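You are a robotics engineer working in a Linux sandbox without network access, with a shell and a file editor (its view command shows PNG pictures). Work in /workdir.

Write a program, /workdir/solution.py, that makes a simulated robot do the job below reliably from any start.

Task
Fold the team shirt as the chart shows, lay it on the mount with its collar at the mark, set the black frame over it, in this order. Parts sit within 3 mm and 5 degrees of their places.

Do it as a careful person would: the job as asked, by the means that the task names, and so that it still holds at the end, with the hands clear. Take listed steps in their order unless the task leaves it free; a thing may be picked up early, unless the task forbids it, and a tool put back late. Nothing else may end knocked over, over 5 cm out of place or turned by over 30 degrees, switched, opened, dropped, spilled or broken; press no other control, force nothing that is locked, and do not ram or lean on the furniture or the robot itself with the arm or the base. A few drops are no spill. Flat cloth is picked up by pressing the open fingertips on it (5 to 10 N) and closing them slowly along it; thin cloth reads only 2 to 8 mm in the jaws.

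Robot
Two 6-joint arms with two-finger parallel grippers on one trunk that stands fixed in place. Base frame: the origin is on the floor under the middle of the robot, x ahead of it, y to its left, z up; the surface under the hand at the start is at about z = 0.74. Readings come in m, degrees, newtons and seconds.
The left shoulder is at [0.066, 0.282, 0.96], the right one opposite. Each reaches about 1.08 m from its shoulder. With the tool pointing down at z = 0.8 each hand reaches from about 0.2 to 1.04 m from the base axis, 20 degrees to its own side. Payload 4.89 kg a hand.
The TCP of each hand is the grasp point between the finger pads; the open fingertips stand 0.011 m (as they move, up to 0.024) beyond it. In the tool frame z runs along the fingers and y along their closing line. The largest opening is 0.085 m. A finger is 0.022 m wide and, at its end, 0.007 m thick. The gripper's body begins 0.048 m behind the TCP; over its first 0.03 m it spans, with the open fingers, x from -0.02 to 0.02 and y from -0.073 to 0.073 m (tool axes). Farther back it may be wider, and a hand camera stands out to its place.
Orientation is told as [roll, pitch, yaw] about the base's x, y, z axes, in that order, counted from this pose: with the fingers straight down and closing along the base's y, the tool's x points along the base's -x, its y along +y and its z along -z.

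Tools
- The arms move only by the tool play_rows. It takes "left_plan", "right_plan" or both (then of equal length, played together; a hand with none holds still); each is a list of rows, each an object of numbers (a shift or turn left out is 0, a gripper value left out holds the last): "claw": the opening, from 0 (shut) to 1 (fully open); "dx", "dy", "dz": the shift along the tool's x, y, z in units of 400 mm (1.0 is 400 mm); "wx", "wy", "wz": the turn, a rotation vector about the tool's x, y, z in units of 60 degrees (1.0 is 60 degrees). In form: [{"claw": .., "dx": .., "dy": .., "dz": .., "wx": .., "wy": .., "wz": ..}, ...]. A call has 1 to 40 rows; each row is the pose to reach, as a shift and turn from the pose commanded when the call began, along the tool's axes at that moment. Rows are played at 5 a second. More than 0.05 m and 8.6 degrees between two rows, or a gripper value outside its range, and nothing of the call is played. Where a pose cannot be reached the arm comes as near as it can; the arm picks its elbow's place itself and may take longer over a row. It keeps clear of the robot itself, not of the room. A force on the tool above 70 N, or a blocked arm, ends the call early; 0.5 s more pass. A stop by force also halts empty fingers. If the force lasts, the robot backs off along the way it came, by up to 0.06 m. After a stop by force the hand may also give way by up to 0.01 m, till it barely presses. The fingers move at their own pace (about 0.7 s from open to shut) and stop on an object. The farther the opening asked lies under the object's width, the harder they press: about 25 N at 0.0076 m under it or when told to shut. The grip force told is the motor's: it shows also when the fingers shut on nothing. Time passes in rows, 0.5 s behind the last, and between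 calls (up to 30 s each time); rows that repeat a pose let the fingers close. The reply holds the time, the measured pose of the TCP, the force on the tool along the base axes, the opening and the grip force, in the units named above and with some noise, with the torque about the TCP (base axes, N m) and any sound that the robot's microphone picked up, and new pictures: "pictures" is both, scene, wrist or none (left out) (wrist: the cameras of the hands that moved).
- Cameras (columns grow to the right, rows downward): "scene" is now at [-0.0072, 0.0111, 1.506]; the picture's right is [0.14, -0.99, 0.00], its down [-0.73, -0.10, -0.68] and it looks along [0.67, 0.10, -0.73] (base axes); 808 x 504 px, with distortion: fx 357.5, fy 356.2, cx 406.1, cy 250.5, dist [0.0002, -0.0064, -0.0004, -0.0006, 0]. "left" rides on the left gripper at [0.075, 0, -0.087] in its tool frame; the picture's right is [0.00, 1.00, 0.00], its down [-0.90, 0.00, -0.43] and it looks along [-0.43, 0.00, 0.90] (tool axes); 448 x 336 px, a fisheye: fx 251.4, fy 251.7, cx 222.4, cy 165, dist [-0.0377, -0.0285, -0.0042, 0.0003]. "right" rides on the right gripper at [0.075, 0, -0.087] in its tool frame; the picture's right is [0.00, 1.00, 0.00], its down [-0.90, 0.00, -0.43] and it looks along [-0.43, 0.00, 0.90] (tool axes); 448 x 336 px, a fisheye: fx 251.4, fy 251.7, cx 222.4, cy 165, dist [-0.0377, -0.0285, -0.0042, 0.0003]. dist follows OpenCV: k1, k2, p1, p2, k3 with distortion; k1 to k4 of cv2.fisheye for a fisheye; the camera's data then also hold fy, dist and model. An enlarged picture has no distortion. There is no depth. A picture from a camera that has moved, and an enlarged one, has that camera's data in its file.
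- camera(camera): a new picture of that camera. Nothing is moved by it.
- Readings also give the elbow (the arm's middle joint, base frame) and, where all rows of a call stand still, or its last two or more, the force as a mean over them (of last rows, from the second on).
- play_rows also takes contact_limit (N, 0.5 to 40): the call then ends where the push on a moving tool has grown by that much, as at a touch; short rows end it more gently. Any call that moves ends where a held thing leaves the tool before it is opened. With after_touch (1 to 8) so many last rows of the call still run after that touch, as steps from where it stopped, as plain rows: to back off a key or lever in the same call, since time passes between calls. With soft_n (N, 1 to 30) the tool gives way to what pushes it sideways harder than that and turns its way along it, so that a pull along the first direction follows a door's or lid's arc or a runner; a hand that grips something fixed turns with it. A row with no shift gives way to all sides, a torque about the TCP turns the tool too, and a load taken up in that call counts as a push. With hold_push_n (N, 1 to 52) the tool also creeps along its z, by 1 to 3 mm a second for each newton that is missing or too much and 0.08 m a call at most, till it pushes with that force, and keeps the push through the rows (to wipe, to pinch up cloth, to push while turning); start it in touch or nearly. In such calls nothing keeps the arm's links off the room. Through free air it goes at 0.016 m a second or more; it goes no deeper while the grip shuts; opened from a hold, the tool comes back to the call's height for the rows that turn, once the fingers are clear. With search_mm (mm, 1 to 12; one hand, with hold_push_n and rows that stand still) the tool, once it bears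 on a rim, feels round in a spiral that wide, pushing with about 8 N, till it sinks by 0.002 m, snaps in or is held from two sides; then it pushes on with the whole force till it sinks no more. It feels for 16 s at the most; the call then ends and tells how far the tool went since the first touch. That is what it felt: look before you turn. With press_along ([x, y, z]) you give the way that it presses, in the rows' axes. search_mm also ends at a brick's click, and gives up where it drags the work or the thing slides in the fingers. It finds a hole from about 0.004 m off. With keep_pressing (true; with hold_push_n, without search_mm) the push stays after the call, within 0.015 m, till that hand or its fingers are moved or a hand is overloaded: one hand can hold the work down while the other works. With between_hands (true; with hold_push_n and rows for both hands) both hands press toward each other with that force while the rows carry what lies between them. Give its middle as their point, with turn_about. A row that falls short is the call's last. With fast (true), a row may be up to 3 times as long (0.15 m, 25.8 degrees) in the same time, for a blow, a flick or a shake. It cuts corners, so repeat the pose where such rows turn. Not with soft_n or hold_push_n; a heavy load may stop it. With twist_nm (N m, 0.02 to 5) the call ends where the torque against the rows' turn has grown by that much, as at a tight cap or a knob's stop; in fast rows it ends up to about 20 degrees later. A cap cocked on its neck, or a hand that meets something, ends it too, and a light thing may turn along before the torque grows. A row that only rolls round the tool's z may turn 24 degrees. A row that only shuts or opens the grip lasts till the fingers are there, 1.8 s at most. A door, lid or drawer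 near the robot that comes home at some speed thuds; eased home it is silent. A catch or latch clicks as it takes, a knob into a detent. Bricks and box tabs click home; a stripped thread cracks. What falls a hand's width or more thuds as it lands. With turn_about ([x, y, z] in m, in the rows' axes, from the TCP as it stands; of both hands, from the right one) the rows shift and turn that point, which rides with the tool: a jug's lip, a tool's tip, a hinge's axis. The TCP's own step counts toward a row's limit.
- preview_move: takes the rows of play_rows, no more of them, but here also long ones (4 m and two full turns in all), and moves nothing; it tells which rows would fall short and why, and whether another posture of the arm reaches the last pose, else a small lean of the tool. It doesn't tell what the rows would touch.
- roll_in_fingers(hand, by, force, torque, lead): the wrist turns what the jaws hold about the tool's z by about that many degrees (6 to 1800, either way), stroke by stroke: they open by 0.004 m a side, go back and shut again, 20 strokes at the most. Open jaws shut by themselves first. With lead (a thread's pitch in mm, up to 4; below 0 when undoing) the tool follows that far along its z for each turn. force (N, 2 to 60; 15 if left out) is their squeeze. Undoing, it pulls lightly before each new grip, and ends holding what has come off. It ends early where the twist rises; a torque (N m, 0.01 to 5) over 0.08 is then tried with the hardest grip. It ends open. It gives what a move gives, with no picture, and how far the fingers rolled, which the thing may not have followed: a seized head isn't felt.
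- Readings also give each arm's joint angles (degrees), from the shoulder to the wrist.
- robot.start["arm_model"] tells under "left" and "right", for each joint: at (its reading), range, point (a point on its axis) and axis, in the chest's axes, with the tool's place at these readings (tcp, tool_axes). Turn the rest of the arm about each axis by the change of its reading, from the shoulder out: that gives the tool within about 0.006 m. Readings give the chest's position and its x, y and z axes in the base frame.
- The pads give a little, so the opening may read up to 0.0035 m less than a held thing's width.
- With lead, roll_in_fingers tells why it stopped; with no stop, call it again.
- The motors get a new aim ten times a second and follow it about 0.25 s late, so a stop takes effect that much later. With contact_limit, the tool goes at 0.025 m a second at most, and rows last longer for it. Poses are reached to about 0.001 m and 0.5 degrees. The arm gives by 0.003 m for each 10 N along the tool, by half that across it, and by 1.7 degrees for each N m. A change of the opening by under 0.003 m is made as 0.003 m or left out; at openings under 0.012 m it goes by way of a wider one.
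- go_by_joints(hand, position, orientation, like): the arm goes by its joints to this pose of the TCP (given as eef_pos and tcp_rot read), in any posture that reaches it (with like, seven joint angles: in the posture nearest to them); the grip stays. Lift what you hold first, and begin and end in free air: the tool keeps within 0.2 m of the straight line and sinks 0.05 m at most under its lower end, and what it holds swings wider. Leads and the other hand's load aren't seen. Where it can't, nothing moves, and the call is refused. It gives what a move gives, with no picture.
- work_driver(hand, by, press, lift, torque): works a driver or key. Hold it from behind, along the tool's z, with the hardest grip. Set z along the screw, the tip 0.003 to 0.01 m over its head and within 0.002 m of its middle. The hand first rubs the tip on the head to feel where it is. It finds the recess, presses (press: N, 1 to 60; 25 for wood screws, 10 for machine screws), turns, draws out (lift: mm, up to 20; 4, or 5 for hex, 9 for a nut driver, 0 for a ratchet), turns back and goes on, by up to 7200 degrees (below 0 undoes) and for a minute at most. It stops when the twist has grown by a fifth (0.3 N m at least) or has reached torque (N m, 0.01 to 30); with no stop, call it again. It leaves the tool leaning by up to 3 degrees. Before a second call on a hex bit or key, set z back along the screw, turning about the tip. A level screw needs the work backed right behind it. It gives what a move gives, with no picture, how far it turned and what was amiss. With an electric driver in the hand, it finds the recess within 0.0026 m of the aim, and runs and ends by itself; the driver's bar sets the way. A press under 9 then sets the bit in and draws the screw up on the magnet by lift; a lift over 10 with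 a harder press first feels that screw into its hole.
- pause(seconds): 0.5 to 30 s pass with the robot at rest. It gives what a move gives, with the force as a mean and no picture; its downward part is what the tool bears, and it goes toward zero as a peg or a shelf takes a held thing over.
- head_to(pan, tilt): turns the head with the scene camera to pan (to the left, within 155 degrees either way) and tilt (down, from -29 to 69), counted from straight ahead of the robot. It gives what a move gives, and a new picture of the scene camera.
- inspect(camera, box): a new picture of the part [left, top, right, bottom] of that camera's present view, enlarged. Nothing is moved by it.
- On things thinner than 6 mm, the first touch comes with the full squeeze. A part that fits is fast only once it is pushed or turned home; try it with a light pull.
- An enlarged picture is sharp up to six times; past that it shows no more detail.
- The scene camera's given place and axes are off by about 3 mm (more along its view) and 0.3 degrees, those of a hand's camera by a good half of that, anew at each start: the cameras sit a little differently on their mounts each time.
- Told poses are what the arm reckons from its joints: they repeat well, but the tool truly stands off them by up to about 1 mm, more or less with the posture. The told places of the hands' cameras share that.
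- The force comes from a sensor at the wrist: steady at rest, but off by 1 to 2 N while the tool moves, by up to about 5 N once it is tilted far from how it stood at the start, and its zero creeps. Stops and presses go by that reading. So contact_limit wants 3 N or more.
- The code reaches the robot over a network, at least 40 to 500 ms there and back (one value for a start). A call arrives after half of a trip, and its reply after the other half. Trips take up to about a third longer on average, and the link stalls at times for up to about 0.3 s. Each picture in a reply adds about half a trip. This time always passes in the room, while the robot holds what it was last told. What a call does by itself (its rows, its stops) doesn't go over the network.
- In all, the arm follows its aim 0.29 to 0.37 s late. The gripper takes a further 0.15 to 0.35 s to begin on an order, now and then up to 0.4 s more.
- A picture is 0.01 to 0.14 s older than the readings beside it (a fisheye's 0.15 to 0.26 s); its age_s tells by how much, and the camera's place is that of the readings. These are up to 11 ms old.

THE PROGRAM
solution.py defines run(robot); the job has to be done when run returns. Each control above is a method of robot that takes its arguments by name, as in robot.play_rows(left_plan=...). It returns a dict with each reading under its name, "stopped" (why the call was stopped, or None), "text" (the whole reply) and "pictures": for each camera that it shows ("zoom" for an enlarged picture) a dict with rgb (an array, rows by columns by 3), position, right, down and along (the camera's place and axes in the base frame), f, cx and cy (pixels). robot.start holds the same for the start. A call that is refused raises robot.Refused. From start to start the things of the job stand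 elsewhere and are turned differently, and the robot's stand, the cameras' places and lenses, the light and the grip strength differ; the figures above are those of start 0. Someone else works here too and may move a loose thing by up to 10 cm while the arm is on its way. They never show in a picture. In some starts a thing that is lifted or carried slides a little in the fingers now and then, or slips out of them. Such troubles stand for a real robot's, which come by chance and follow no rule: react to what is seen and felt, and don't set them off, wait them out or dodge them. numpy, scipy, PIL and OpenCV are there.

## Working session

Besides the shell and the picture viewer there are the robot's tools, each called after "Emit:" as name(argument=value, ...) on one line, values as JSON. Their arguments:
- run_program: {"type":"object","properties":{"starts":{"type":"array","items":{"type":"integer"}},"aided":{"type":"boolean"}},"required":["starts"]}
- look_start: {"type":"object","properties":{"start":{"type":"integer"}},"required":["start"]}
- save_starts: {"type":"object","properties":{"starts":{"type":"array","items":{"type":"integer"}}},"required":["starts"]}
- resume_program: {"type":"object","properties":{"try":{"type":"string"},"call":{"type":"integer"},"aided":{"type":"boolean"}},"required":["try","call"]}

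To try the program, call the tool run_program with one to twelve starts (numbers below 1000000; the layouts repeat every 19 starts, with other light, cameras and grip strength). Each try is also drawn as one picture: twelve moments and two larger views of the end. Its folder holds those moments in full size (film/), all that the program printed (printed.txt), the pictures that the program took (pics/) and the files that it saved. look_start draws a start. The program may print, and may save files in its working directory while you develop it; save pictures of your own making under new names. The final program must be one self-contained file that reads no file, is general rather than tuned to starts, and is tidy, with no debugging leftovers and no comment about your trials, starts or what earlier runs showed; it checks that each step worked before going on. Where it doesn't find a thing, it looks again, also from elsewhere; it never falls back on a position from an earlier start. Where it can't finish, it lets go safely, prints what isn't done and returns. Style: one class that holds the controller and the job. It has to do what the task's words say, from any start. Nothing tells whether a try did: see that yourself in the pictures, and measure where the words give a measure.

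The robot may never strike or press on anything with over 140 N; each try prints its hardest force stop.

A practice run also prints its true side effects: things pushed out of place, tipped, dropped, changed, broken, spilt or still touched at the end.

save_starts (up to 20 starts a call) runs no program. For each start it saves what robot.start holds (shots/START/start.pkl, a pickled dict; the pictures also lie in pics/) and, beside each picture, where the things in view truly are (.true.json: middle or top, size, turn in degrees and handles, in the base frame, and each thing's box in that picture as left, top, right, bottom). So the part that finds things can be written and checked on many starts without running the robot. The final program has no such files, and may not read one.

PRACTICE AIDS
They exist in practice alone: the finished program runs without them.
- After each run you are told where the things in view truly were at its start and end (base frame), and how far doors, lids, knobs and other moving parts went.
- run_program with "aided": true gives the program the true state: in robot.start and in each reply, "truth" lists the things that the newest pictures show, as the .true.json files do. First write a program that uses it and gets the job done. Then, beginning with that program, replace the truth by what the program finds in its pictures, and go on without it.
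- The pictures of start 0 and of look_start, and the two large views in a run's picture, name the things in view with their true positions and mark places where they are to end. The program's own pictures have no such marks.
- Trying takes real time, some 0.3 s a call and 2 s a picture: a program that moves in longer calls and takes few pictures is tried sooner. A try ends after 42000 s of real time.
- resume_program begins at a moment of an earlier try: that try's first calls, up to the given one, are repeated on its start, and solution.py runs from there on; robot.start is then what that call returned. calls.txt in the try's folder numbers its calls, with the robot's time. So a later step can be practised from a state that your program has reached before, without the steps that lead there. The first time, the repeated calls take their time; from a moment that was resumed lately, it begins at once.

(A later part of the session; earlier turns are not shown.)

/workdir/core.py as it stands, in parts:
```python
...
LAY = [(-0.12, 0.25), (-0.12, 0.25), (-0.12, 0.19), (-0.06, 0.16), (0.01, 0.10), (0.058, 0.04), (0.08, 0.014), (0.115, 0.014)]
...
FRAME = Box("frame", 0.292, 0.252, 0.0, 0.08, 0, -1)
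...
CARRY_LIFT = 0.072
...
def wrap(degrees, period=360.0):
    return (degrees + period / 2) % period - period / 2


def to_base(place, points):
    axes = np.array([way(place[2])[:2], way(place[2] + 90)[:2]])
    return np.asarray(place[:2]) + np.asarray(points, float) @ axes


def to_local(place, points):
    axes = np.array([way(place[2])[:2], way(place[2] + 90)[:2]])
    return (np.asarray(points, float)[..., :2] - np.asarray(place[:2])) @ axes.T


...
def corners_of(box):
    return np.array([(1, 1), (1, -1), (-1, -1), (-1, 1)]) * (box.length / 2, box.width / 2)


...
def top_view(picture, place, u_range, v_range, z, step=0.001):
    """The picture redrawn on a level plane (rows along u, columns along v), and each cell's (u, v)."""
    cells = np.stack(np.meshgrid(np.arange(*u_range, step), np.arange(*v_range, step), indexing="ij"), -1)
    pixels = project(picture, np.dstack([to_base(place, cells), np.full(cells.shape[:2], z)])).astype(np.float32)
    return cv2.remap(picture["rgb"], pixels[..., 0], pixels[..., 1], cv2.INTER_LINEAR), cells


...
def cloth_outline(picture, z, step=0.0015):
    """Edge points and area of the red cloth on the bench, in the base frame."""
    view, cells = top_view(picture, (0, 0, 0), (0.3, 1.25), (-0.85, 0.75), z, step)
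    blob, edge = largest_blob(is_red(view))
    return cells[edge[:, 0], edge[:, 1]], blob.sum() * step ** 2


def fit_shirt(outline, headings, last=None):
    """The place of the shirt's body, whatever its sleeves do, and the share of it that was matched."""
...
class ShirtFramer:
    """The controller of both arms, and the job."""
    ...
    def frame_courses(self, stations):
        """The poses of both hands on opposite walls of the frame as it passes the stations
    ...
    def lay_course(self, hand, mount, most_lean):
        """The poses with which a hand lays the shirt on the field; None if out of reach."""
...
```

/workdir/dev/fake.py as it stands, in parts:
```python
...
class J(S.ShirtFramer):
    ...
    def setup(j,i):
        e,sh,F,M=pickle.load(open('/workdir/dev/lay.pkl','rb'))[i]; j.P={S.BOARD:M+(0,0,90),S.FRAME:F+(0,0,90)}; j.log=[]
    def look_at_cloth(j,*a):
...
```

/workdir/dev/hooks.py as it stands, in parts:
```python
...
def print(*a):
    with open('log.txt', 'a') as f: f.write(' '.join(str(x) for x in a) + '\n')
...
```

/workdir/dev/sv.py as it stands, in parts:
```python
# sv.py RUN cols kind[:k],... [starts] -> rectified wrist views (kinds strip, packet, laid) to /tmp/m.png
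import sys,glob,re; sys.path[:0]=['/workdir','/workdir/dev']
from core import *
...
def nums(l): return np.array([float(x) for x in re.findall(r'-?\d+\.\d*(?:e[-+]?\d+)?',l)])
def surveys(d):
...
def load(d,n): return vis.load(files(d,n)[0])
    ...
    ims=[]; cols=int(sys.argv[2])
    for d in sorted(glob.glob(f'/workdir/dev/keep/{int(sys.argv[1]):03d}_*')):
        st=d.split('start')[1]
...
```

```bash
cd /workdir && cat > dev/t_hem.py <<'E'
import sys,glob,re,ast,pickle; sys.path[:0]=['/workdir','/workdir/dev']
from core import *
from sv import *
ims=[]
for d in sorted(glob.glob(f'/workdir/dev/keep/{int(sys.argv[1]):03d}_*')):
    st=d.split('start')[1]
    if sys.argv[2:] and st not in sys.argv[2:]: continue
    S=surveys(d); pics,f=S['packet'][0]
    for p in pics:
        v=top_view(load(d,p),f[:3],(-.13,-.03),(-.11,.11),.75,.0005)[0][:200,:440][::-1,::-1,::-1].astype(np.float32)
        g=v[...,2]; g=np.clip((g-np.median(g))*2.5+140,0,255).astype(np.uint8); v=np.dstack([g]*3)
        cv2.putText(v,st,(3,13),0,.5,(0,0,255),1); ims.append(v)
cols=4
cv2.imwrite('/tmp/m.png',np.vstack([np.hstack(ims[i:i+cols]) for i in range(0,len(ims),cols)]))
E
python3 dev/t_hem.py 19
python3 - <<'E'
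import sys,glob,re,ast,pickle; sys.path[:0]=['/workdir','/workdir/dev']
from core import *
from sv import nums
np.set_printoptions(precision=0,suppress=True,linewidth=200)
for d in sorted(glob.glob('dev/keep/01[679]_*')):
    st=int(d.split('start')[1]); T=None; P=[]; last=''; car=''; pin=[]
    for l in open(d+'/log.txt'):
        if 'TRUTH' in l: T=ast.literal_eval(l.split('TRUTH')[1].strip())
        if l[0]=='#': last=l
        if 'carry<fold_hem' in l: car=l; pp=pin[-2:]
        if 'press_and_shut' in l: pin+=re.findall(r'\| (\w) (\[[^]]*\]) r(\[[^]]*\])',l)
        if 'FIT' in l and 'overhead' in last:
            f=nums(l)
            if f[3]<.38: P.append((f,T))
        if 'snap' in l or 'carry<turn_onto' in l: break
    if not P: continue
    g,U=P[0]
    n=lambda f,p: (f[3]/2-to_local(f,p)[...,0])*1000
    r=[eval(x) for x in re.findall(r' r(\[[^]]*\])',car)]
    print(d[9:12],st,'L%d'%(st%19),'packet',g[3:5]*1000,'neck %.0f'%n(g,U['neck']),'hem',n(g,U['own_corners'][:2]),'z',(np.array(U['own_corners'])[:2,2]-.74)*1000,'top %.0f'%(U['top_z']*1000-740),'slant %.0f'%((r[1][2]-r[0][2]-180)/2),'pitch',[round(eval(p[2])[1]) for p in pp],'x',[eval(p[1])[0] for p in pp])
E
```

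```text
016 456 L0 packet [222. 185.] neck 200 hem [205. 220.] z [5. 2.] top 38 slant -0 pitch [-16, 0] x [0.915, 0.9011]
016 457 L1 packet [224. 186.] neck 201 hem [223. 216.] z [2. 2.] top 39 slant 11 pitch [-32, 0] x [0.9419, 0.9263]
016 461 L5 packet [219. 184.] neck 202 hem [208. 199.] z [13. 10.] top 42 slant -4 pitch [-8, -32] x [0.9355, 0.9415]
016 464 L8 packet [218. 186.] neck 201 hem [210. 210.] z [2. 2.] top 35 slant 15 pitch [0, -32] x [0.9265, 0.93]
016 467 L11 packet [218. 184.] neck 205 hem [206. 196.] z [6. 5.] top 37 slant 30 pitch [-32, -21] x [0.9848, 0.9724]
016 471 L15 packet [214. 183.] neck 182 hem [201. 203.] z [-22. -30.] top 38 slant 11 pitch [0, -32] x [0.9315, 0.9444]
016 478 L3 packet [217. 180.] neck 205 hem [197. 192.] z [4. 5.] top 43 slant 0 pitch [0, 0] x [0.8913, 0.881]
016 479 L4 packet [225. 178.] neck 202 hem [212. 208.] z [2. 3.] top 40 slant 15 pitch [0, -32] x [0.9173, 0.9326]
016 486 L11 packet [212. 189.] neck 184 hem [193. 184.] z [-37. -15.] top 44 slant 15 pitch [-28, -16] x [0.9611, 0.9516]
016 487 L12 packet [220. 188.] neck 195 hem [200. 192.] z [-11. -11.] top 46 slant -4 pitch [-32, -28] x [0.9435, 0.9554]
016 489 L14 packet [223. 184.] neck 198 hem [210. 204.] z [4. 2.] top 41 slant -0 pitch [0, -32] x [0.9103, 0.919]
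016 493 L18 packet [223. 179.] neck 199 hem [193. 215.] z [9. 3.] top 39 slant 0 pitch [-32, -8] x [0.9299, 0.9288]
017 532 L0 packet [222. 184.] neck 206 hem [217. 213.] z [2. 2.] top 36 slant 0 pitch [-8, 0] x [0.911, 0.9029]
017 537 L5 packet [220. 188.] neck 205 hem [215. 205.] z [5. 5.] top 35 slant -4 pitch [-12, -32] x [0.9425, 0.942]
017 543 L11 packet [222. 184.] neck 192 hem [199. 207.] z [-17. -27.] top 40 slant 15 pitch [-32, -20] x [0.9683, 0.9567]
017 552 L1 packet [225. 183.] neck 207 hem [203. 222.] z [8. 2.] top 38 slant 15 pitch [-32, 0] x [0.9444, 0.9259]
017 559 L8 packet [217. 183.] neck 203 hem [216. 205.] z [2. 5.] top 37 slant 15 pitch [0, -32] x [0.9078, 0.9278]
017 562 L11 packet [223. 189.] neck 193 hem [209. 209.] z [ -8. -15.] top 36 slant 14 pitch [-28, -24] x [0.9674, 0.9575]
017 574 L4 packet [227. 182.] neck 196 hem [223. 224.] z [5. 2.] top 36 slant 15 pitch [0, -32] x [0.9088, 0.9313]
017 582 L12 packet [223. 185.] neck 200 hem [206. 206.] z [-18.  -2.] top 40 slant 15 pitch [-20, -28] x [0.9528, 0.9618]
017 583 L13 packet [218. 174.] neck 202 hem [216. 211.] z [4. 5.] top 36 slant -0 pitch [0, 0] x [0.8521, 0.8651]
017 603 L14 packet [225. 186.] neck 199 hem [221. 219.] z [2. 4.] top 39 slant -4 pitch [-8, -32] x [0.9359, 0.9438]
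017 604 L15 packet [222. 184.] neck 196 hem [207. 216.] z [-22. -13.] top 33 slant 15 pitch [-20, -32] x [0.954, 0.9638]
017 607 L18 packet [223. 186.] neck 205 hem [217. 220.] z [2. 8.] top 36 slant -0 pitch [-32, -12] x [0.9313, 0.9368]
019 684 L0 packet [220. 178.] neck 207 hem [207. 211.] z [5. 4.] top 34 slant -0 pitch [-12, 0] x [0.9165, 0.9088]
019 695 L11 packet [221. 185.] neck 192 hem [197. 212.] z [-12. -28.] top 44 slant 15 pitch [-28, -16] x [0.9613, 0.9516]
019 697 L13 packet [222. 184.] neck 210 hem [205. 204.] z [6. 9.] top 38 slant -0 pitch [0, 0] x [0.8685, 0.8677]
019 699 L15 packet [213. 188.] neck 206 hem [200. 199.] z [11.  0.] top 38 slant 15 pitch [-16, -29] x [0.9465, 0.9615]
019 704 L1 packet [223. 185.] neck 207 hem [208. 220.] z [14.  7.] top 42 slant -0 pitch [-32, 0] x [0.9218, 0.9167]
019 707 L4 packet [222. 185.] neck 197 hem [201. 219.] z [4. 2.] top 35 slant 11 pitch [0, -28] x [0.9181, 0.9428]
019 715 L12 packet [223. 188.] neck 210 hem [196. 207.] z [16.  5.] top 42 slant -4 pitch [-24, -32] x [0.9461, 0.9576]
019 721 L18 packet [222. 182.] neck 205 hem [211. 217.] z [2. 1.] top 35 slant 0 pitch [-32, 0] x [0.9275, 0.9263]
019 725 L3 packet [222. 185.] neck 211 hem [210. 213.] z [5. 5.] top 35 slant -0 pitch [0, 0] x [0.8951, 0.8856]
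019 727 L5 packet [222. 187.] neck 206 hem [216. 218.] z [3. 9.] top 37 slant -0 pitch [-8, -28] x [0.9332, 0.9281]
019 730 L8 packet [223. 190.] neck 212 hem [196. 181.] z [6. 8.] top 43 slant 11 pitch [0, -32] x [0.9263, 0.9479]
019 736 L14 packet [222. 187.] neck 205 hem [213. 215.] z [11.  3.] top 34 slant -4 pitch [0, -28] x [0.9163, 0.9315]
```

View /tmp/m.png

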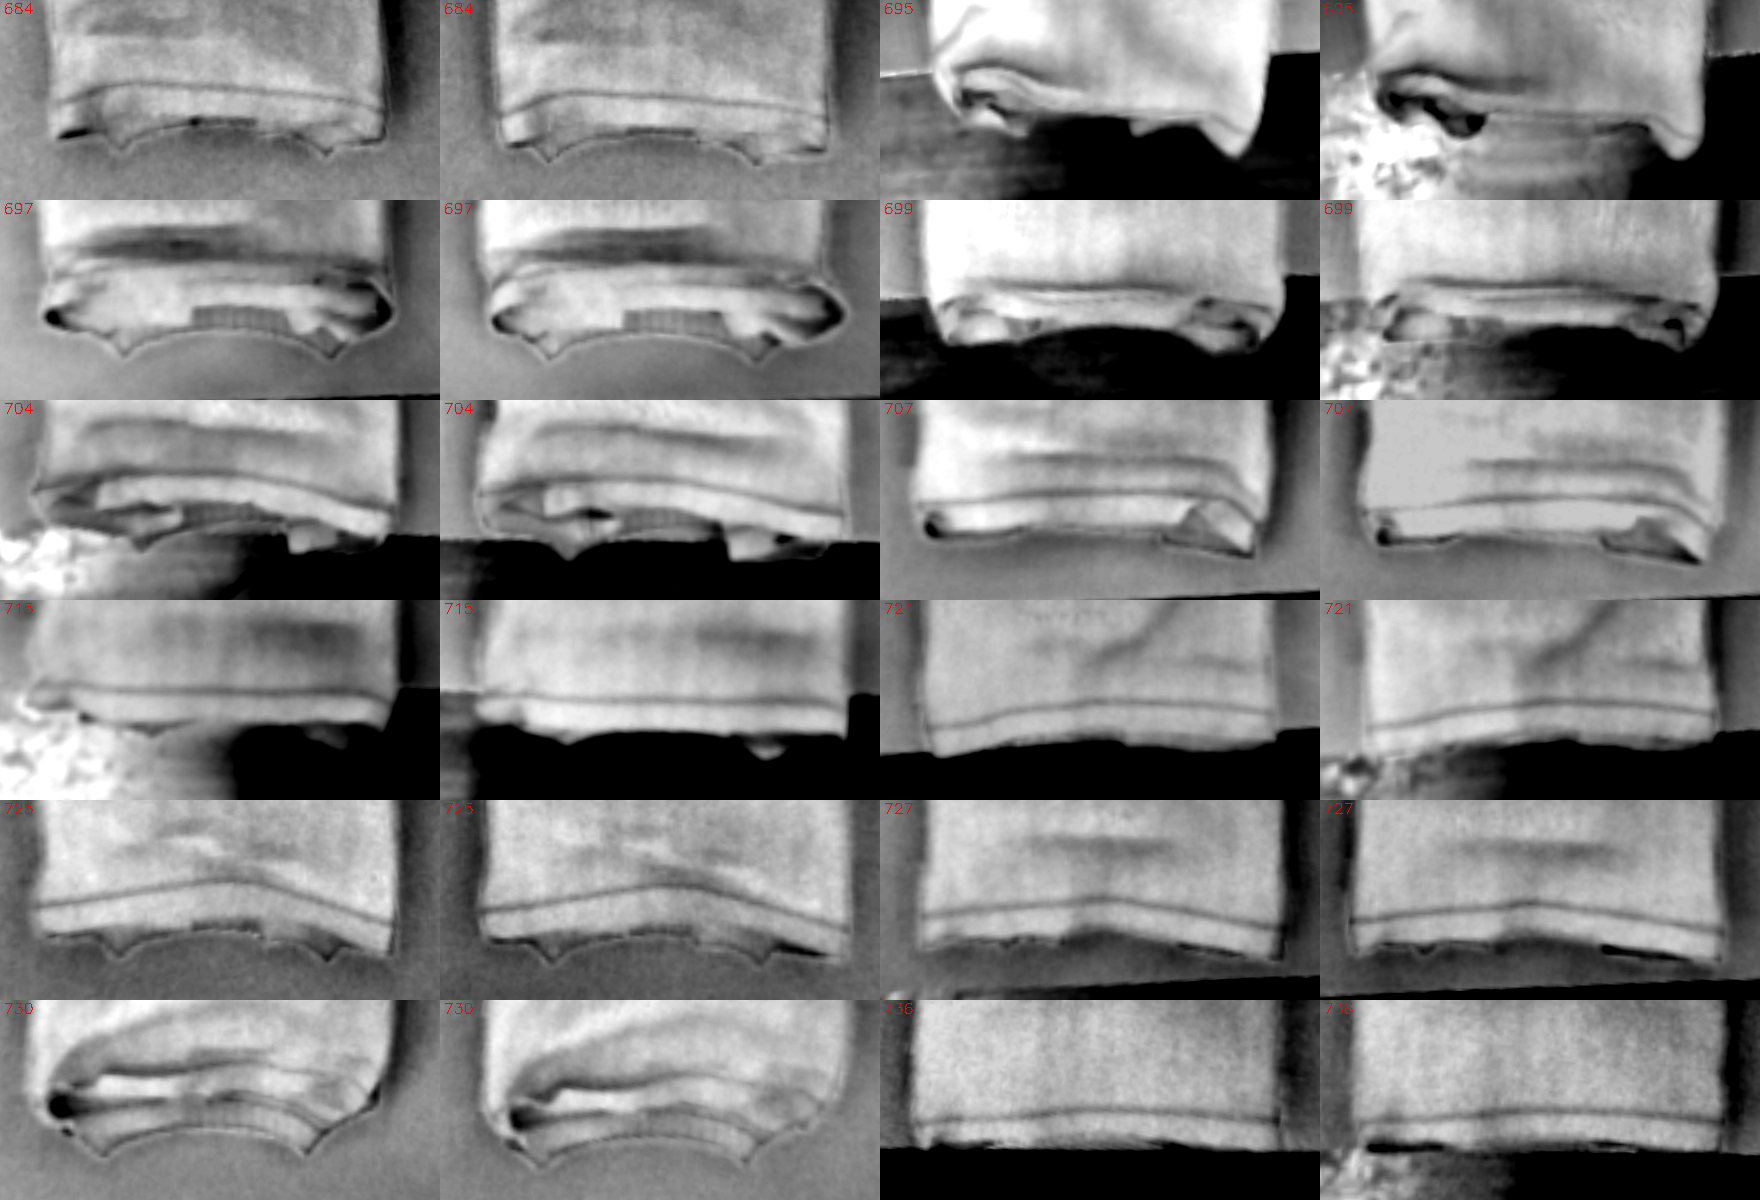

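```bash
cd /workdir && cat > /tmp/t.py <<'E'
import sys,glob,re,ast,pickle; sys.path[:0]=['/workdir','/workdir/dev']
from core import *
from sv import *
L=pickle.load(open('dev/lay.pkl','rb'))
ims=[]
for st in (684,697):
    d=f'/workdir/dev/keep/019_start{st}'
    z=sorted(glob.glob(d+'/pics/*zoom*.png'))[0]; p=vis.load(z)
    o=cloth_outline(p,.743)[0]; s,_=fit_shirt(o,[0])
    v=top_view(p,s,(.436-.26,.436+.04),(-.12,.12),.743,.0005)[0][:600,:480][::-1,::-1,::-1].copy(); ims.append(v)
    S=surveys(d); pics,f=S['laid'][0]
    for n in pics[:1]:
        v=top_view(load(d,n),f[:3],(.095-.26,.095+.04),(-.12,.12),.78,.0005)[0][:600,:480][::-1,::-1,::-1].copy(); ims.append(v)
for v in ims:
    for k in range(0,600,40): cv2.line(v,(0,k),(15,k),(255,0,0),1); cv2.line(v,(235,k),(245,k),(255,0,0),1); cv2.putText(v,str((k-80)//2),(17,k+4),0,.4,(255,0,0),1)
cv2.imwrite('/tmp/m.png',np.hstack(ims))
E
python3 /tmp/t.py; ls runs/019_start684/ runs/019_start684/film 2>/dev/null | head -40
```

```text
runs/019_start684/:
calls.txt
film
film.png
log.txt
pics
printed.txt
solution.py

runs/019_start684/film:
00_0s.png
01_13s.png
02_51s.png
03_69s.png
04_96s.png
05_115s.png
06_157s.png
07_198s.png
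08_231s.png
09_283s.png
10_380s.png
11_425s.png
```

View /tmp/m.png

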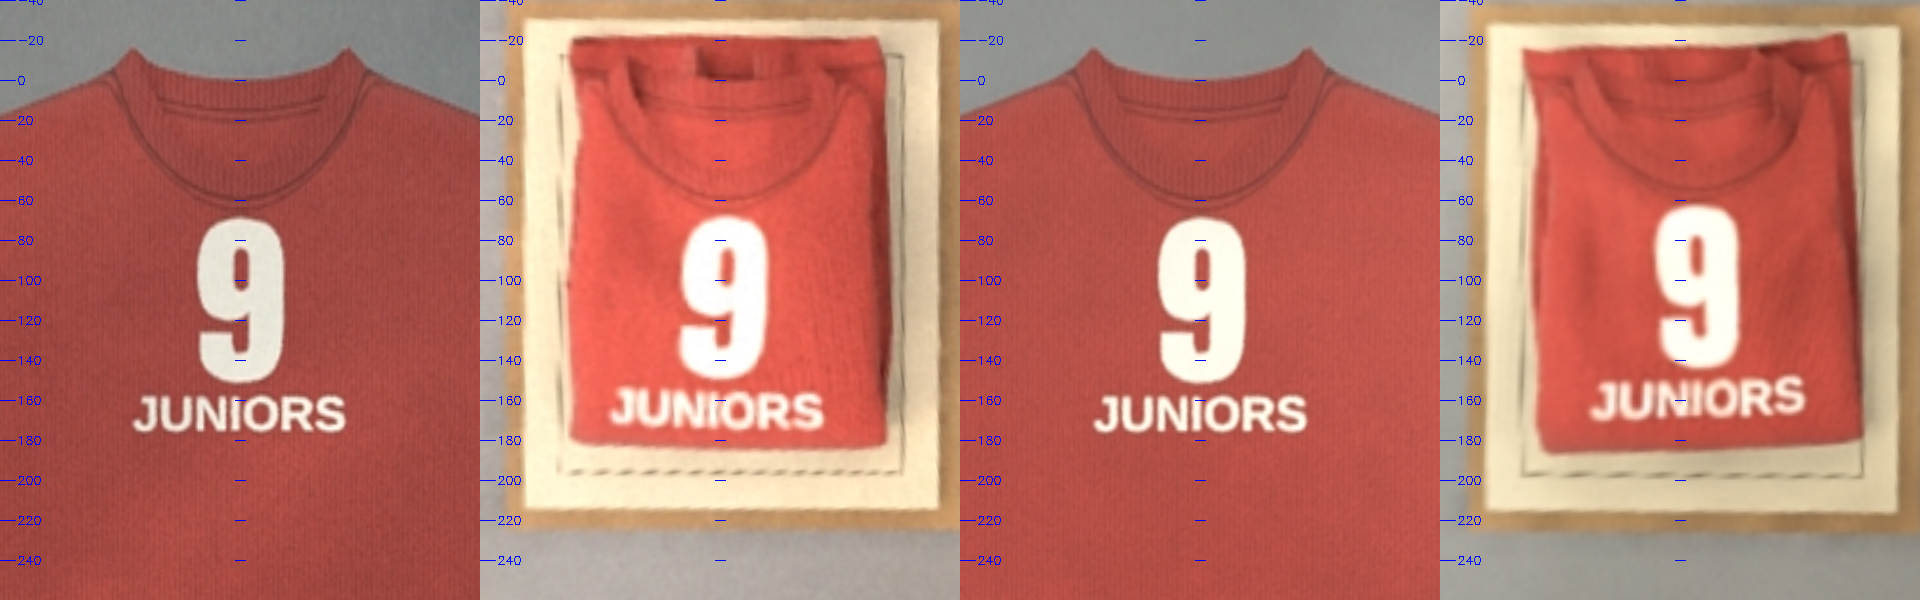

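```bash
cd /workdir && python3 - <<'E'
import sys,glob,re,ast,pickle; sys.path[:0]=['/workdir','/workdir/dev']
from core import *
L=pickle.load(open('dev/lay.pkl','rb'))
R=set()
for d in sorted(glob.glob('dev/keep/01[679]_*')):
    st=int(d.split('start')[1]); b=L[st%19][0]
    for l in open(d+'/log.txt'):
        if 'turn_onto' in l: break
        if 'TRUTH' in l:
            T=ast.literal_eval(l.split('TRUTH')[1].strip())
            u=to_local(b,T['neck'])[0]+.003
            if u<-.008 and T['lies_open']<.6: R.add((round(u*1000),round(T['neck'][2]*1000-740),'P' if T['lies_open']<.3 else 'S'))
print([r[:2] for r in sorted(R) if r[2]=='P']); print([r[:2] for r in sorted(R) if r[2]=='S'])
E
cat dev/x8.py; grep -h -i -E "stand|preview|PREV" runs/018_*/log.txt | cut -c1-260 | head -24
```

```text
[(-26, -18), (-23, -9), (-23, -8), (-21, -32), (-19, -15), (-19, -7), (-18, -6), (-17, -23), (-16, -19), (-16, -17), (-16, -12), (-15, -21), (-15, -18), (-15, 0), (-14, -13), (-14, -7), (-13, -15), (-11, -6), (-10, -2), (-9, -1), (-8, 2)]
[(-30, -28), (-28, -25), (-27, -23), (-27, -20), (-26, -27), (-26, -17), (-25, -34), (-25, -29), (-25, -28), (-24, -28), (-24, -26), (-24, -22), (-24, -21), (-23, -24), (-23, -17), (-22, -26), (-21, -24), (-20, -17), (-18, -15), (-10, 1)]
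def dev(robot):
    global SCOOP_TILT, SCOOP_LEAN
    j = ShirtFramer(robot)
    j.drag_frame = lambda *a: None
    j.locate = lambda *a: a[1]
    j.find_room()
    near = np.r_[to_base(j.bench, (0, -j.bench[1] + (.06 if VAR % 2 else 0))), j.bench[2]]
    j.overhead(to_base(near, (.08, 0)), .012)
    ends = [refine_bench_edge(p, near, j.table) for p in j.above]; print('EDGE', near, ends)
    j.edge = np.mean(ends, 0)
    j.park({hand: -90 * side for hand, side in SIDE.items()})
    for SCOOP_TILT, SCOOP_LEAN in ((40, 0), (50, 0), (60, 0), (70, 0), (80, 0), (60, 15), (70, 15), (80, 15), (50, 0)):
        ok = j.move({h: [j.scoop_pose(h, -.06, .1 if SCOOP_TILT == 40 else -.03, .075)] for h in HANDS}, .075)
        print('TRY', SCOOP_TILT, SCOOP_LEAN, ok, j.now['left_joint angles'], j.now['right_joint angles'])
    j.call('head_to', pan=0, tilt=60)
    for h in HANDS:
        j.move({h: [j.scoop_pose(h, -.012, -.008, .075)]})
        p = j.scoop_pose(h, 0, -.008, .075)
        j.move({h: [j.scoop_pose(h, .01, -.008, .075)]}, step=.001, contact_limit=3)
        print('TOUCH', h, to_local(np.r_[p[:2], j.edge[2]], j.pose(h)), j.now[h + '_contact_force'])
        j.move({h: [j.scoop_pose(h, -.012, -.008, .075), j.scoop_pose(h, -.012, -.03, .075)]})
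        p = j.scoop_pose(h, 0, -.03, .075)
        j.move({h: [j.scoop_pose(h, .01, -.03, .075)]}, step=.002, contact_limit=3)
        print('LOW', h, to_local(np.r_[p[:2], j.edge[2]], j.pose(h)), j.now[h + '_contact_force'])
        j.move({h: [j.scoop_pose(h, -.03, -.03, .075)]})
```

```bash
cd /workdir && ls dev/keep/019_start725/pics | tail -40 | grep png | tr '\n' ' '; cat dev/mont.py; cat dev/fake.py
```

```text
144_right.png 146_right.png 150_right.png 152_right.png 159_right.png 161_right.png 165_left.png 165_right.png 168_left.png 168_right.png 172_zoom.png 174_zoom.png 176_zoom.png 178_zoom.png 184_right.png 186_right.png 189_right.png 192_right.png 201_right.png 203_right.png import sys,cv2,glob,os,numpy as np
# mont.py cols w RUN:START:kind:index[:l,t,r,b] ...   -> /tmp/m.png
out='/tmp/m.png'
if os.path.exists(out): os.remove(out)
cols=int(sys.argv[1]); w=int(sys.argv[2]); ims=[]
for f in sys.argv[3:]:
    crop=None; lab=f
    if ':' in f:
        p=f.split(':'); d=glob.glob(f'/workdir/runs/{int(p[0]):03d}_*{"start"}{p[1]}')[0]
        fs=sorted(glob.glob(f'{d}/pics/*_{p[2]}.png')) or sorted(glob.glob(f'{d}/*{p[2]}*.png')) or sorted(glob.glob(f'{d}/*{p[2]}*.jpg'))
        try: f=fs[int(p[3])]
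        except IndexError: print('missing',f); ims.append(np.zeros((10,w,3),np.uint8)); continue
        lab=p[1]+' '+os.path.basename(f)[:-4]
        if len(p)>4: crop=[int(x) for x in p[4].split(',')]
    im=cv2.imread(f)
    if crop: im=im[crop[1]:crop[3],crop[0]:crop[2]]
    im=cv2.resize(im,(w,int(im.shape[0]*w/im.shape[1])),interpolation=cv2.INTER_AREA if w<im.shape[1] else cv2.INTER_CUBIC)
    cv2.putText(im,lab[-40:],(3,13),0,0.45,(0,255,255),1); ims.append(im)
rows=[]
for i in range(0,len(ims),cols):
    r=ims[i:i+cols]; h=max(x.shape[0] for x in r)
    r=[np.pad(x,((0,h-x.shape[0]),(0,0),(0,0))) for x in r]+[np.zeros((h,w,3),np.uint8)]*(cols-len(r))
    rows.append(np.hstack(r))
cv2.imwrite(out,np.vstack(rows))
"""dry run: kinematic fake robot that shows the start picture; catches plain bugs"""
import sys,pickle,os,numpy as np
sys.path.insert(0,'/workdir')
from scipy.spatial.transform import Rotation as Rot
class Fake:
    class Refused(Exception): pass
    def __init__(s,i):
        s.start=pickle.load(open(f'/workdir/shots/{i}/start.pkl','rb')); s.st=dict(s.start); s.st['t']=0; s.roll={}
    def head_to(s,**k): return dict(s.st,pictures={'scene':s.start['pictures']['scene']})
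    def inspect(s,**k): return dict(s.st,pictures={'zoom':s.start['pictures']['scene']})
    def pause(s,**k): return dict(s.st,pictures={})
    def play_rows(s,**k):
        D=np.diag([-1.,1,-1]); n=0
        for h in ('left','right'):
            if h+'_plan' not in k: continue
            rows=k[h+'_plan']; n=len(rows); assert 1<=n<=40
            R=Rot.from_euler('xyz',s.st[h+'_tcp_rot'],degrees=True).as_matrix()@D; p=np.array(s.st[h+'_eef_pos']); pd=np.zeros(3); pw=Rot.identity()
            for r in rows:
                assert all(type(v) is float for v in r.values()),r
                d=np.array([r.get(x,0) for x in('dx','dy','dz')])*.4; w=Rot.from_rotvec(np.array([r.get(x,0) for x in('wx','wy','wz')])*60,degrees=True)
                assert np.linalg.norm(d-pd)<=.05 and np.degrees((pw.inv()*w).magnitude())<=8.6,(d,pd,np.degrees((pw.inv()*w).magnitude())); pd,pw=d,w
                pose=np.r_[p+R@d,Rot.from_matrix(R@w.as_matrix()@D).as_euler('xyz',degrees=True)]; a=S.arm_state(h,pose)
                if a[0]>.815 or abs(a[2])>175 or abs(a[2]-s.roll.get(h,a[2]))>90: note(f'REACH {h} {pose.round(2)} {np.round(a,3)}')
                s.roll[h]=a[2]
                if 'claw' in r: assert 0<=r['claw']<=1; s.st[h+'_gripper_width']=max(.01,r['claw']*.085)
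            s.st[h+'_eef_pos']=np.round(p+R@d,4).tolist(); s.st[h+'_tcp_rot']=np.round(Rot.from_matrix(R@w.as_matrix()@D).as_euler('xyz',degrees=True),1).tolist()
        s.st['t']=round(s.st['t']+n*.2+.5,1)
        return dict(s.st,pictures=s.start['pictures'])
import core as S
NOTES=[]
def note(x):
    import traceback
    if len(NOTES)<4: NOTES.append(x+' in '+'<'.join(t.name for t in traceback.extract_stack()[-7:-4]))
class J(S.ShirtFramer):
    stage=0; off=0
    def setup(j,i):
        e,sh,F,M=pickle.load(open('/workdir/dev/lay.pkl','rb'))[i]; j.P={S.BOARD:M+(0,0,90),S.FRAME:F+(0,0,90)}; j.log=[]
    def look_at_cloth(j,*a):
        o=super().look_at_cloth(*a)
        if not j.stage: return o
        sh=np.r_[S.to_base(j.bench,(.455+j.fw-np.clip(j.bench[0]-.49,0,.06),j.off)),j.bench[2]+180]; P=S.SHIRT.copy()
        if j.stage==2: P[:,1]=np.maximum(P[:,1],-.09)
        if j.stage>=3: P=np.array([(0,.09),(.44,.09),(.44,-.09),(0,-.09)])
        if j.stage>=4: P[:,0]=np.maximum(P[:,0],.22)
        if j.stage>=5: P[:,0]-=.33; sh=j.P[S.BOARD]
        P=P[np.linalg.norm(P-np.roll(P,1,0),axis=1)>1e-4]
        return S.along_outline(S.to_base(sh,P),.001)[0]
    def survey(j,h): o=j.look_at_cloth(); j.overhead(o.mean(0),h); return o
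    def look_for(j,b): return j.P[b].copy()
    def locate(j,b,last=None): j.overhead(j.P[b],b.top); return j.P[b].copy()
    def let_go(j,*a,**k): j.stage+=1; j.log.append(str([int(j.pose(h)[4]) for h in S.HANDS])); super().let_go(*a,**k)
    fw=0
    def slide(j,s,p,g,h): super().slide(s,p,g,h); j.fw+=S.to_local(p,g)[0]; j.off+=S.to_local(p,g)[1]; j.log.append(f'slide{j.off:.2f}')
    def push_mount(j,a): j.log.append(f'push{S.to_local(j.mount,a).round(2)}'); super().push_mount(a); j.P[S.BOARD]=j.mount.copy()
    def drag_frame(j,h,f,s,rest=0):
        super().drag_frame(h,f,s,rest); j.P[S.FRAME][:2]+=s[-1]; j.log.append('drag')
    def plan_carry(j,f,g,r): j.goal=g; return super().plan_carry(f,g,r)
    def carry_frame(j,c): super().carry_frame(c); j.P[S.FRAME]=j.goal.copy(); j.log.append('carry'+str([int(x[0][4]) for x in c.values()]))
if __name__=='__main__':
    es=S.edge_spot
    S.merged_outline=lambda *a: j.look_at_cloth()
    S.seen_outline=lambda p,near,z,**k: None
    S.edge_spot=lambda o,near,*a: np.array(near) if o is None else es(o,near,*a)
    S.refine_bench_edge=lambda p,e,z: e
    rs=S.red_share
    for i in map(int,sys.argv[1:]) if sys.argv[1:] else range(19):
        j=J(Fake(i)); j.setup(i); S.red_share=lambda *a: rs(*a) if j.stage==0 else .7 if j.stage>=5 else 0 if j.stage==4 else 1
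        S.print=lambda *a: None if a[0]=='PACKET' else j.log.append(str(a)); NOTES.clear()
        exec(os.environ.get('PRE','')); j.work(); print(i,j.now['t'],' '.join(j.log).replace(', ',','),*NOTES,sep=' ; ')
```

```bash
cd /workdir && python3 dev/mont.py 4 448 dev/keep/019_start725/pics/165_left.png dev/keep/019_start725/pics/165_right.png dev/keep/019_start725/pics/168_left.png dev/keep/019_start725/pics/168_right.png $(ls dev/keep/019_start730/pics/*_left.png | tail -2 | while read f; do echo $f ${f/left/right}; done) $(ls dev/keep/019_start684/pics/*_left.png | tail -2 | while read f; do echo $f ${f/left/right}; done); grep -h -E "TRY|STOP|ODD" runs/018_*/log.txt | cut -c1-200 | grep -v "the push on" | head -30; grep -h EDGE runs/018_*/log.txt | cut -c1-60
```

```text
TRY 40 0 True [43.7, 18.9, 0.0, 134.2, 181.2, 120.1, -46.8] [37.0, 18.9, 0.0, 138.5, 193.5, 109.0, -66.4]
#17 play_rows dev<run<<module><_run_code t=35.8 wall=54 ODD ["left hand out of reach,approached as far as the arm can:row 3 (row 3: the arm would meet the robot's body; short by 0.009 m and 1.0 degr",
TRY 50 0 False [47.4, 47.0, 0.0, 133.4, 214.5, 128.1, -47.9] [39.3, 47.5, 0.0, 138.1, 229.4, 113.6, -67.4]
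#18 play_rows dev<run<<module><_run_code t=36.7 wall=56 ODD ["left hand out of reach,approached as far as the arm can:row 1 (row 1: the arm would meet the robot's body; short by 0.005 m and 5.0 degr",
TRY 60 0 False [47.4, 47.0, 0.0, 133.4, 214.5, 128.0, -47.9] [39.3, 47.5, 0.0, 138.1, 229.5, 113.7, -67.3]
#19 play_rows dev<run<<module><_run_code t=37.6 wall=57 ODD ["left hand out of reach,approached as far as the arm can:row 1 (row 1: the arm would meet the robot's body; short by 0.004 m and 5.0 degr",
TRY 70 0 False [47.4, 47.0, 0.0, 133.4, 214.5, 128.0, -47.9] [39.3, 47.5, 0.0, 138.1, 229.5, 113.7, -67.3]
#20 play_rows dev<run<<module><_run_code t=38.5 wall=59 ODD ["left hand out of reach,approached as far as the arm can:row 1 (row 1: the arm would meet the robot's body; short by 0.005 m and 6.0 degr",
TRY 80 0 False [47.4, 47.0, 0.0, 133.4, 214.5, 128.0, -47.9] [39.3, 47.5, 0.0, 138.1, 229.5, 113.7, -67.3]
#21 play_rows dev<run<<module><_run_code t=39.4 wall=60 ODD ["left hand out of reach,approached as far as the arm can:row 1 (row 1: the arm would meet the robot's body; short by 0.004 m and 6.0 degr",
TRY 60 15 False [47.4, 47.0, 0.0, 133.4, 214.5, 128.0, -47.9] [39.3, 47.5, 0.0, 138.1, 229.5, 113.7, -67.3]
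#22 play_rows dev<run<<module><_run_code t=40.3 wall=62 ODD ["left hand out of reach,approached as far as the arm can:row 1 (row 1: the arm would meet the robot's body; short by 0.004 m and 6.0 degr",
TRY 70 15 False [47.4, 47.0, 0.0, 133.4, 214.5, 128.0, -47.9] [39.3, 47.5, 0.0, 138.1, 229.5, 113.7, -67.3]
#23 play_rows dev<run<<module><_run_code t=41.2 wall=64 ODD ["left hand out of reach,approached as far as the arm can:row 1 (row 1: the arm would meet the robot's body; short by 0.005 m and 7.0 degr",
TRY 80 15 False [47.4, 47.0, 0.0, 133.4, 214.5, 128.0, -47.9] [39.3, 47.5, 0.0, 138.1, 229.5, 113.7, -67.3]
#24 play_rows dev<run<<module><_run_code t=42.1 wall=65 ODD ["left hand out of reach,approached as far as the arm can:row 1 (row 1: the arm would meet the robot's body; short by 0.008 m and 1.0 degr",
TRY 50 0 False [47.4, 47.0, 0.0, 133.4, 214.5, 128.1, -47.9] [39.3, 47.7, 0.0, 138.0, 229.6, 113.7, -67.3]
#27 play_rows dev<run<<module><_run_code t=48.4 wall=75 STOP stopped in row 16 (left hand): the force on the tool changed by as much as was asked; the commanded pose now lies on the row's line,as far 
#29 play_rows dev<run<<module><_run_code t=52.7 wall=81 STOP stopped in row 12 (left hand): the force on the tool changed by as much as was asked; the commanded pose now lies on the row's line,as far 
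#30 play_rows dev<run<<module><_run_code t=53.5 wall=83 ODD ["left hand out of reach,approached as far as the arm can:row 1 (row 1: the arm would meet the robot's body; short by 0.013 m and 0.0 degr"]
#32 play_rows dev<run<<module><_run_code t=58.6 wall=91 STOP stopped in row 17 (right hand): the force on the tool changed by as much as was asked; the commanded pose now lies on the row's line,as far
#34 play_rows dev<run<<module><_run_code t=62.7 wall=98 STOP stopped in row 11 (right hand): the force on the tool changed by as much as was asked; the commanded pose now lies on the row's line,as far
TRY 40 0 True [46.4, 16.1, 0.0, 139.5, 184.5, 118.8, -49.2] [44.5, 16.1, 0.0, 140.9, 188.6, 116.0, -55.0]
#17 play_rows dev<run<<module><_run_code t=35.3 wall=61 ODD ["left hand out of reach,approached as far as the arm can:row 3 (row 3: the arm would meet the robot's body; short by 0.01 m and 1.0 degre",
TRY 50 0 False [50.3, 47.0, 0.0, 138.5, 220.8, 126.8, -49.7] [47.6, 46.9, 0.0, 140.2, 226.0, 122.0, -56.2]
#18 play_rows dev<run<<module><_run_code t=36.2 wall=62 ODD ["left hand out of reach,approached as far as the arm can:row 1 (row 1: the arm would meet the robot's body; short by 0.006 m and 5.0 degr",
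TRY 60 0 False [50.2, 47.2, 0.0, 138.5, 221.0, 126.7, -49.7] [47.6, 46.9, 0.0, 140.2, 226.1, 122.0, -56.2]
#19 play_rows dev<run<<module><_run_code t=37.1 wall=63 ODD ["left hand out of reach,approached as far as the arm can:row 1 (row 1: the arm would meet the robot's body; short by 0.004 m and 5.0 degr",
TRY 70 0 False [50.2, 47.2, 0.0, 138.5, 221.0, 126.7, -49.7] [47.6, 46.9, 0.0, 140.2, 226.1, 122.0, -56.2]
#20 play_rows dev<run<<module><_run_code t=38.1 wall=65 ODD ["left hand out of reach,approached as far as the arm can:row 1 (row 1: the arm would meet the robot's body; short by 0.005 m and 6.0 degr",
EDGE [0.4606 0.0005 7.0002] [array([0.4628, 0.0007, 6.8857])
EDGE [ 0.4189 -0.      1.8266] [array([ 0.4139, -0.0002,  2.
EDGE [ 0.4465  0.0599 -3.5859] [array([ 0.439 ,  0.0604, -3.
EDGE [0.5583 0.0599 3.0394] [array([0.5591, 0.0599, 3.154 ])
```

View /tmp/m.png

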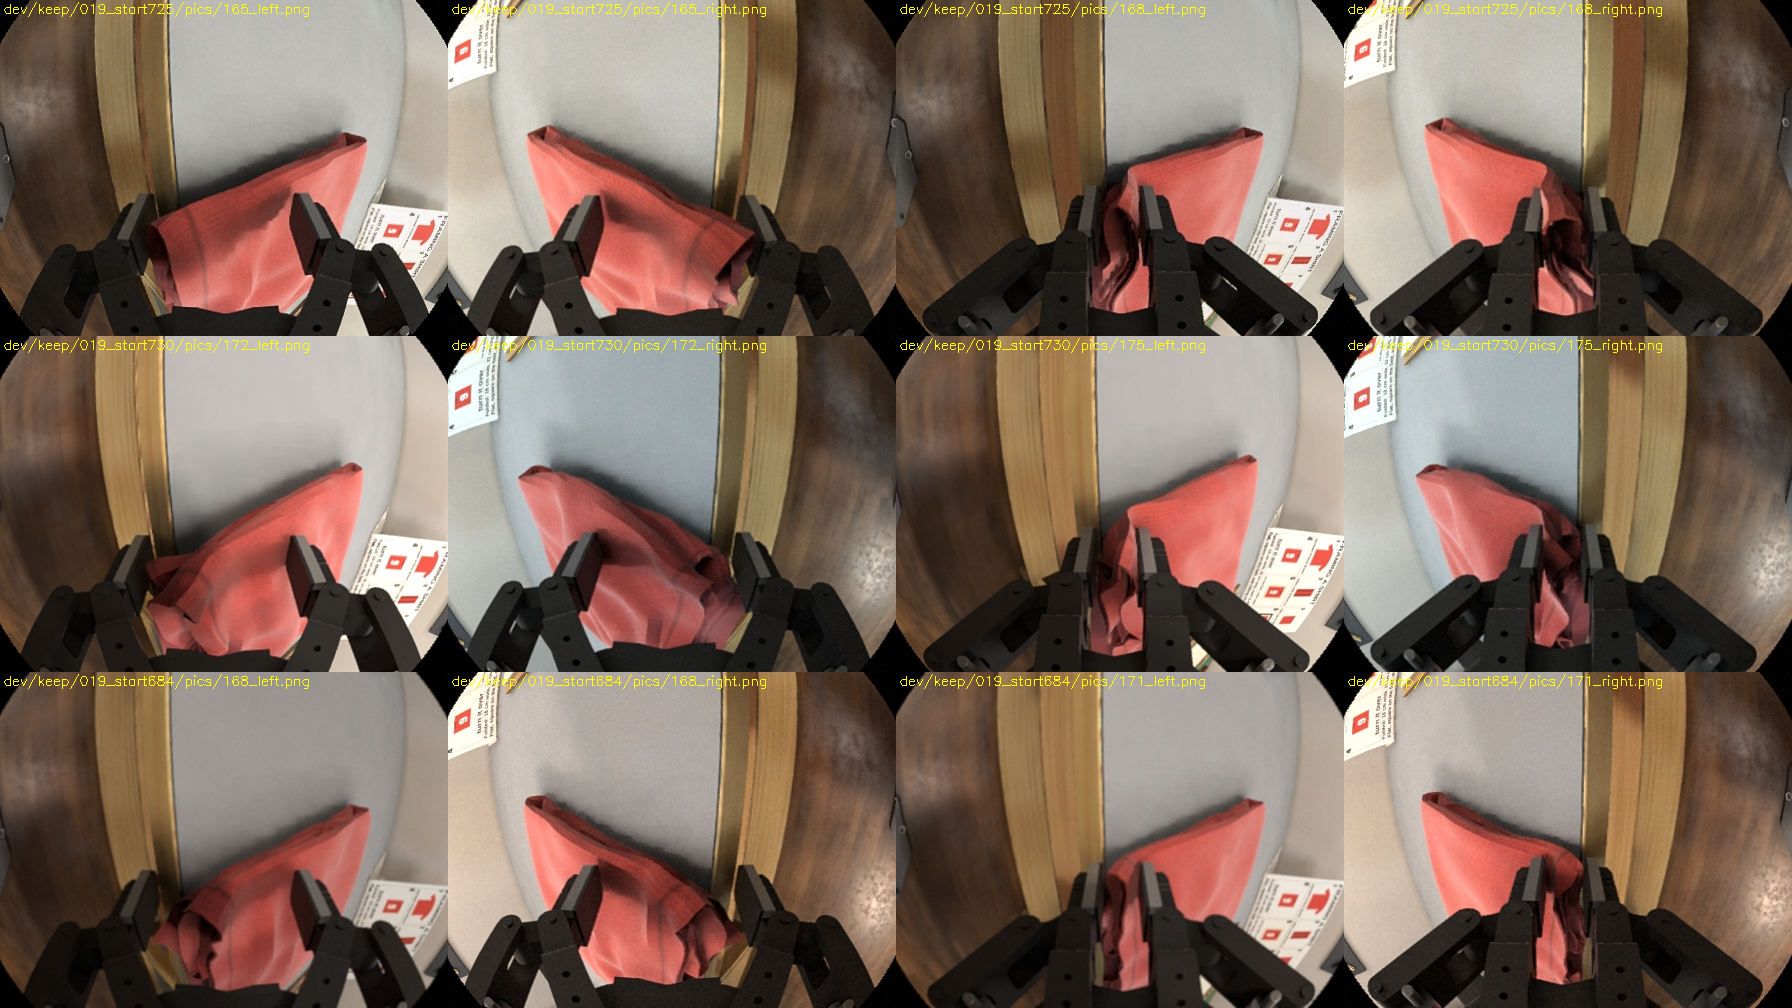

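```bash
cd /workdir && cat > /tmp/t.py <<'E'
import sys,pickle; sys.path[:0]=['/workdir','/workdir/dev']
import core
from core import *
L=pickle.load(open('dev/lay.pkl','rb'))
class R: start={}
core.LAY[:]=[(-0.11, 0.24), (-0.11, 0.24), (-0.11, 0.18), (-0.06, 0.15), (0.0, 0.095), (0.04, 0.04), (0.058, 0.014), (0.105, 0.014)]
for i in range(19):
    b,sh,F,M=L[i]; j=ShirtFramer(R); j.bench=np.array(b); j.mount=M+(0,0,90); j.mount[2]=b[2]+wrap(j.mount[2]-b[2],180)
    slack = max(to_local(j.bench, j.mount)[0] - FRAME.length / 2 - 0.03, 0)
    out=[]
    for lean in (0,8,12,20):
        for across in np.arange(0,.8,.01):
            pl=np.r_[to_base(j.mount, (-min(0.17 * across, slack), across)), j.mount[2]]
            if j.lay_course('left',pl,lean) and j.frame_courses([np.r_[pl,CARRY_LIFT]]): out.append(f'{across:.2f}>y{pl[1]:.2f}'); break
        else: out.append('none')
    fv=to_base(F+(0,0,90),corners_of(FRAME))[:,1].min()
    print(i,'edge %.2f %.0f'%(b[0],b[2]),'mount',j.mount.round(2),'u %.2f'%to_local(j.bench,j.mount)[0],out,'frame y>%.2f'%fv)
E
python3 /tmp/t.py; grep -n -E "FIT|Trying|THING" dev/keep/019_start695/log.txt | tail -14 | cut -c1-200
```

```text
0 edge 0.46 -3 mount [ 0.66 -0.42 -3.  ] u 0.21 ['0.17>y-0.24', '0.12>y-0.29', '0.10>y-0.31', '0.05>y-0.36'] frame y>0.32
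1 edge 0.51 -5 mount [ 0.69 -0.5  -5.  ] u 0.22 ['0.30>y-0.19', '0.24>y-0.25', '0.21>y-0.28', '0.17>y-0.33'] frame y>0.24
2 edge 0.50 -0 mount [ 0.71 -0.48 -0.  ] u 0.22 ['0.27>y-0.21', '0.22>y-0.26', '0.19>y-0.29', '0.15>y-0.33'] frame y>0.24
3 edge 0.44 -3 mount [ 0.63 -0.41 -4.  ] u 0.21 ['0.15>y-0.26', '0.10>y-0.31', '0.07>y-0.34', '0.03>y-0.38'] frame y>0.30
4 edge 0.48 7 mount [ 0.75 -0.32  7.  ] u 0.21 ['0.14>y-0.18', '0.09>y-0.23', '0.07>y-0.25', '0.03>y-0.29'] frame y>0.39
5 edge 0.49 1 mount [ 0.72 -0.35  1.  ] u 0.22 ['0.16>y-0.19', '0.11>y-0.24', '0.08>y-0.27', '0.04>y-0.31'] frame y>0.37
6 edge 0.45 2 mount [ 0.69 -0.38  2.  ] u 0.22 ['0.15>y-0.24', '0.10>y-0.29', '0.08>y-0.31', '0.04>y-0.35'] frame y>0.36
7 edge 0.45 6 mount [ 0.72 -0.32  7.  ] u 0.22 ['0.11>y-0.22', '0.07>y-0.25', '0.04>y-0.28', '0.00>y-0.32'] frame y>0.39
8 edge 0.48 5 mount [ 0.74 -0.3   6.  ] u 0.21 ['0.12>y-0.19', '0.07>y-0.24', '0.05>y-0.26', '0.01>y-0.29'] frame y>0.43
9 edge 0.48 -4 mount [ 0.68 -0.41 -3.  ] u 0.22 ['0.18>y-0.23', '0.13>y-0.28', '0.11>y-0.30', '0.07>y-0.34'] frame y>0.30
10 edge 0.46 7 mount [ 0.73 -0.35  7.  ] u 0.22 ['0.14>y-0.21', '0.09>y-0.26', '0.07>y-0.28', '0.03>y-0.32'] frame y>0.36
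11 edge 0.56 -6 mount [ 0.74 -0.62 -6.  ] u 0.22 ['0.55>y-0.07', '0.47>y-0.15', '0.44>y-0.18', '0.37>y-0.25'] frame y>0.09
12 edge 0.57 3 mount [ 0.81 -0.43  3.  ] u 0.22 ['0.32>y-0.11', '0.26>y-0.17', '0.23>y-0.20', '0.19>y-0.24'] frame y>0.28
13 edge 0.43 2 mount [ 0.65 -0.53  2.  ] u 0.21 ['0.24>y-0.29', '0.19>y-0.34', '0.17>y-0.36', '0.13>y-0.40'] frame y>0.19
14 edge 0.51 6 mount [ 0.77 -0.37  6.  ] u 0.21 ['0.20>y-0.18', '0.15>y-0.23', '0.13>y-0.25', '0.09>y-0.29'] frame y>0.35
15 edge 0.56 6 mount [ 0.83 -0.3   7.  ] u 0.22 ['0.21>y-0.10', '0.16>y-0.14', '0.14>y-0.16', '0.09>y-0.21'] frame y>0.42
16 edge 0.48 -2 mount [ 0.68 -0.43 -2.  ] u 0.22 ['0.20>y-0.23', '0.15>y-0.28', '0.13>y-0.30', '0.09>y-0.34'] frame y>0.27
17 edge 0.47 -6 mount [ 0.66 -0.44 -6.  ] u 0.22 ['0.21>y-0.23', '0.16>y-0.28', '0.13>y-0.31', '0.09>y-0.35'] frame y>0.32
18 edge 0.51 2 mount [ 0.74 -0.5   2.  ] u 0.21 ['0.31>y-0.19', '0.25>y-0.25', '0.22>y-0.28', '0.18>y-0.32'] frame y>0.22
107:   FIT [ 0.7388 -0.1519  2.577 ] [0.4746 0.3359]
118:   THING ['chart',[1.089,-0.611,0.873],-98.0,0]
128:   FIT [ 0.7409 -0.1013 -7.9069] [0.4741 0.177 ]
138:   FIT [ 0.746  -0.1099 -8.2678] [0.4197 0.176 ]
153:   FIT [ 0.7629  0.0283 -8.1903] [0.4291 0.1744]
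172:   FIT [ 0.6471  0.0472 -9.1029] [0.2214 0.1849]
192:   FIT [ 0.6475  0.0476 -9.0955] [0.2194 0.1834]
207:   FIT [ 0.6664  0.0503 -5.8292] [0.2223 0.1818]
208:Trying again: the bench's edge is not under the hand's camera.
218:   FIT [ 0.6663  0.0505 -5.8383] [0.2223 0.1815]
219:Trying again: the bench's edge is not under the hand's camera.
229:   FIT [ 0.6666  0.0508 -5.7828] [0.2222 0.1828]
244:   FIT [ 0.6684  0.0515 -6.0371] [0.2215 0.1824]
245:Trying again: the bench's edge is not under the hand's camera.
```

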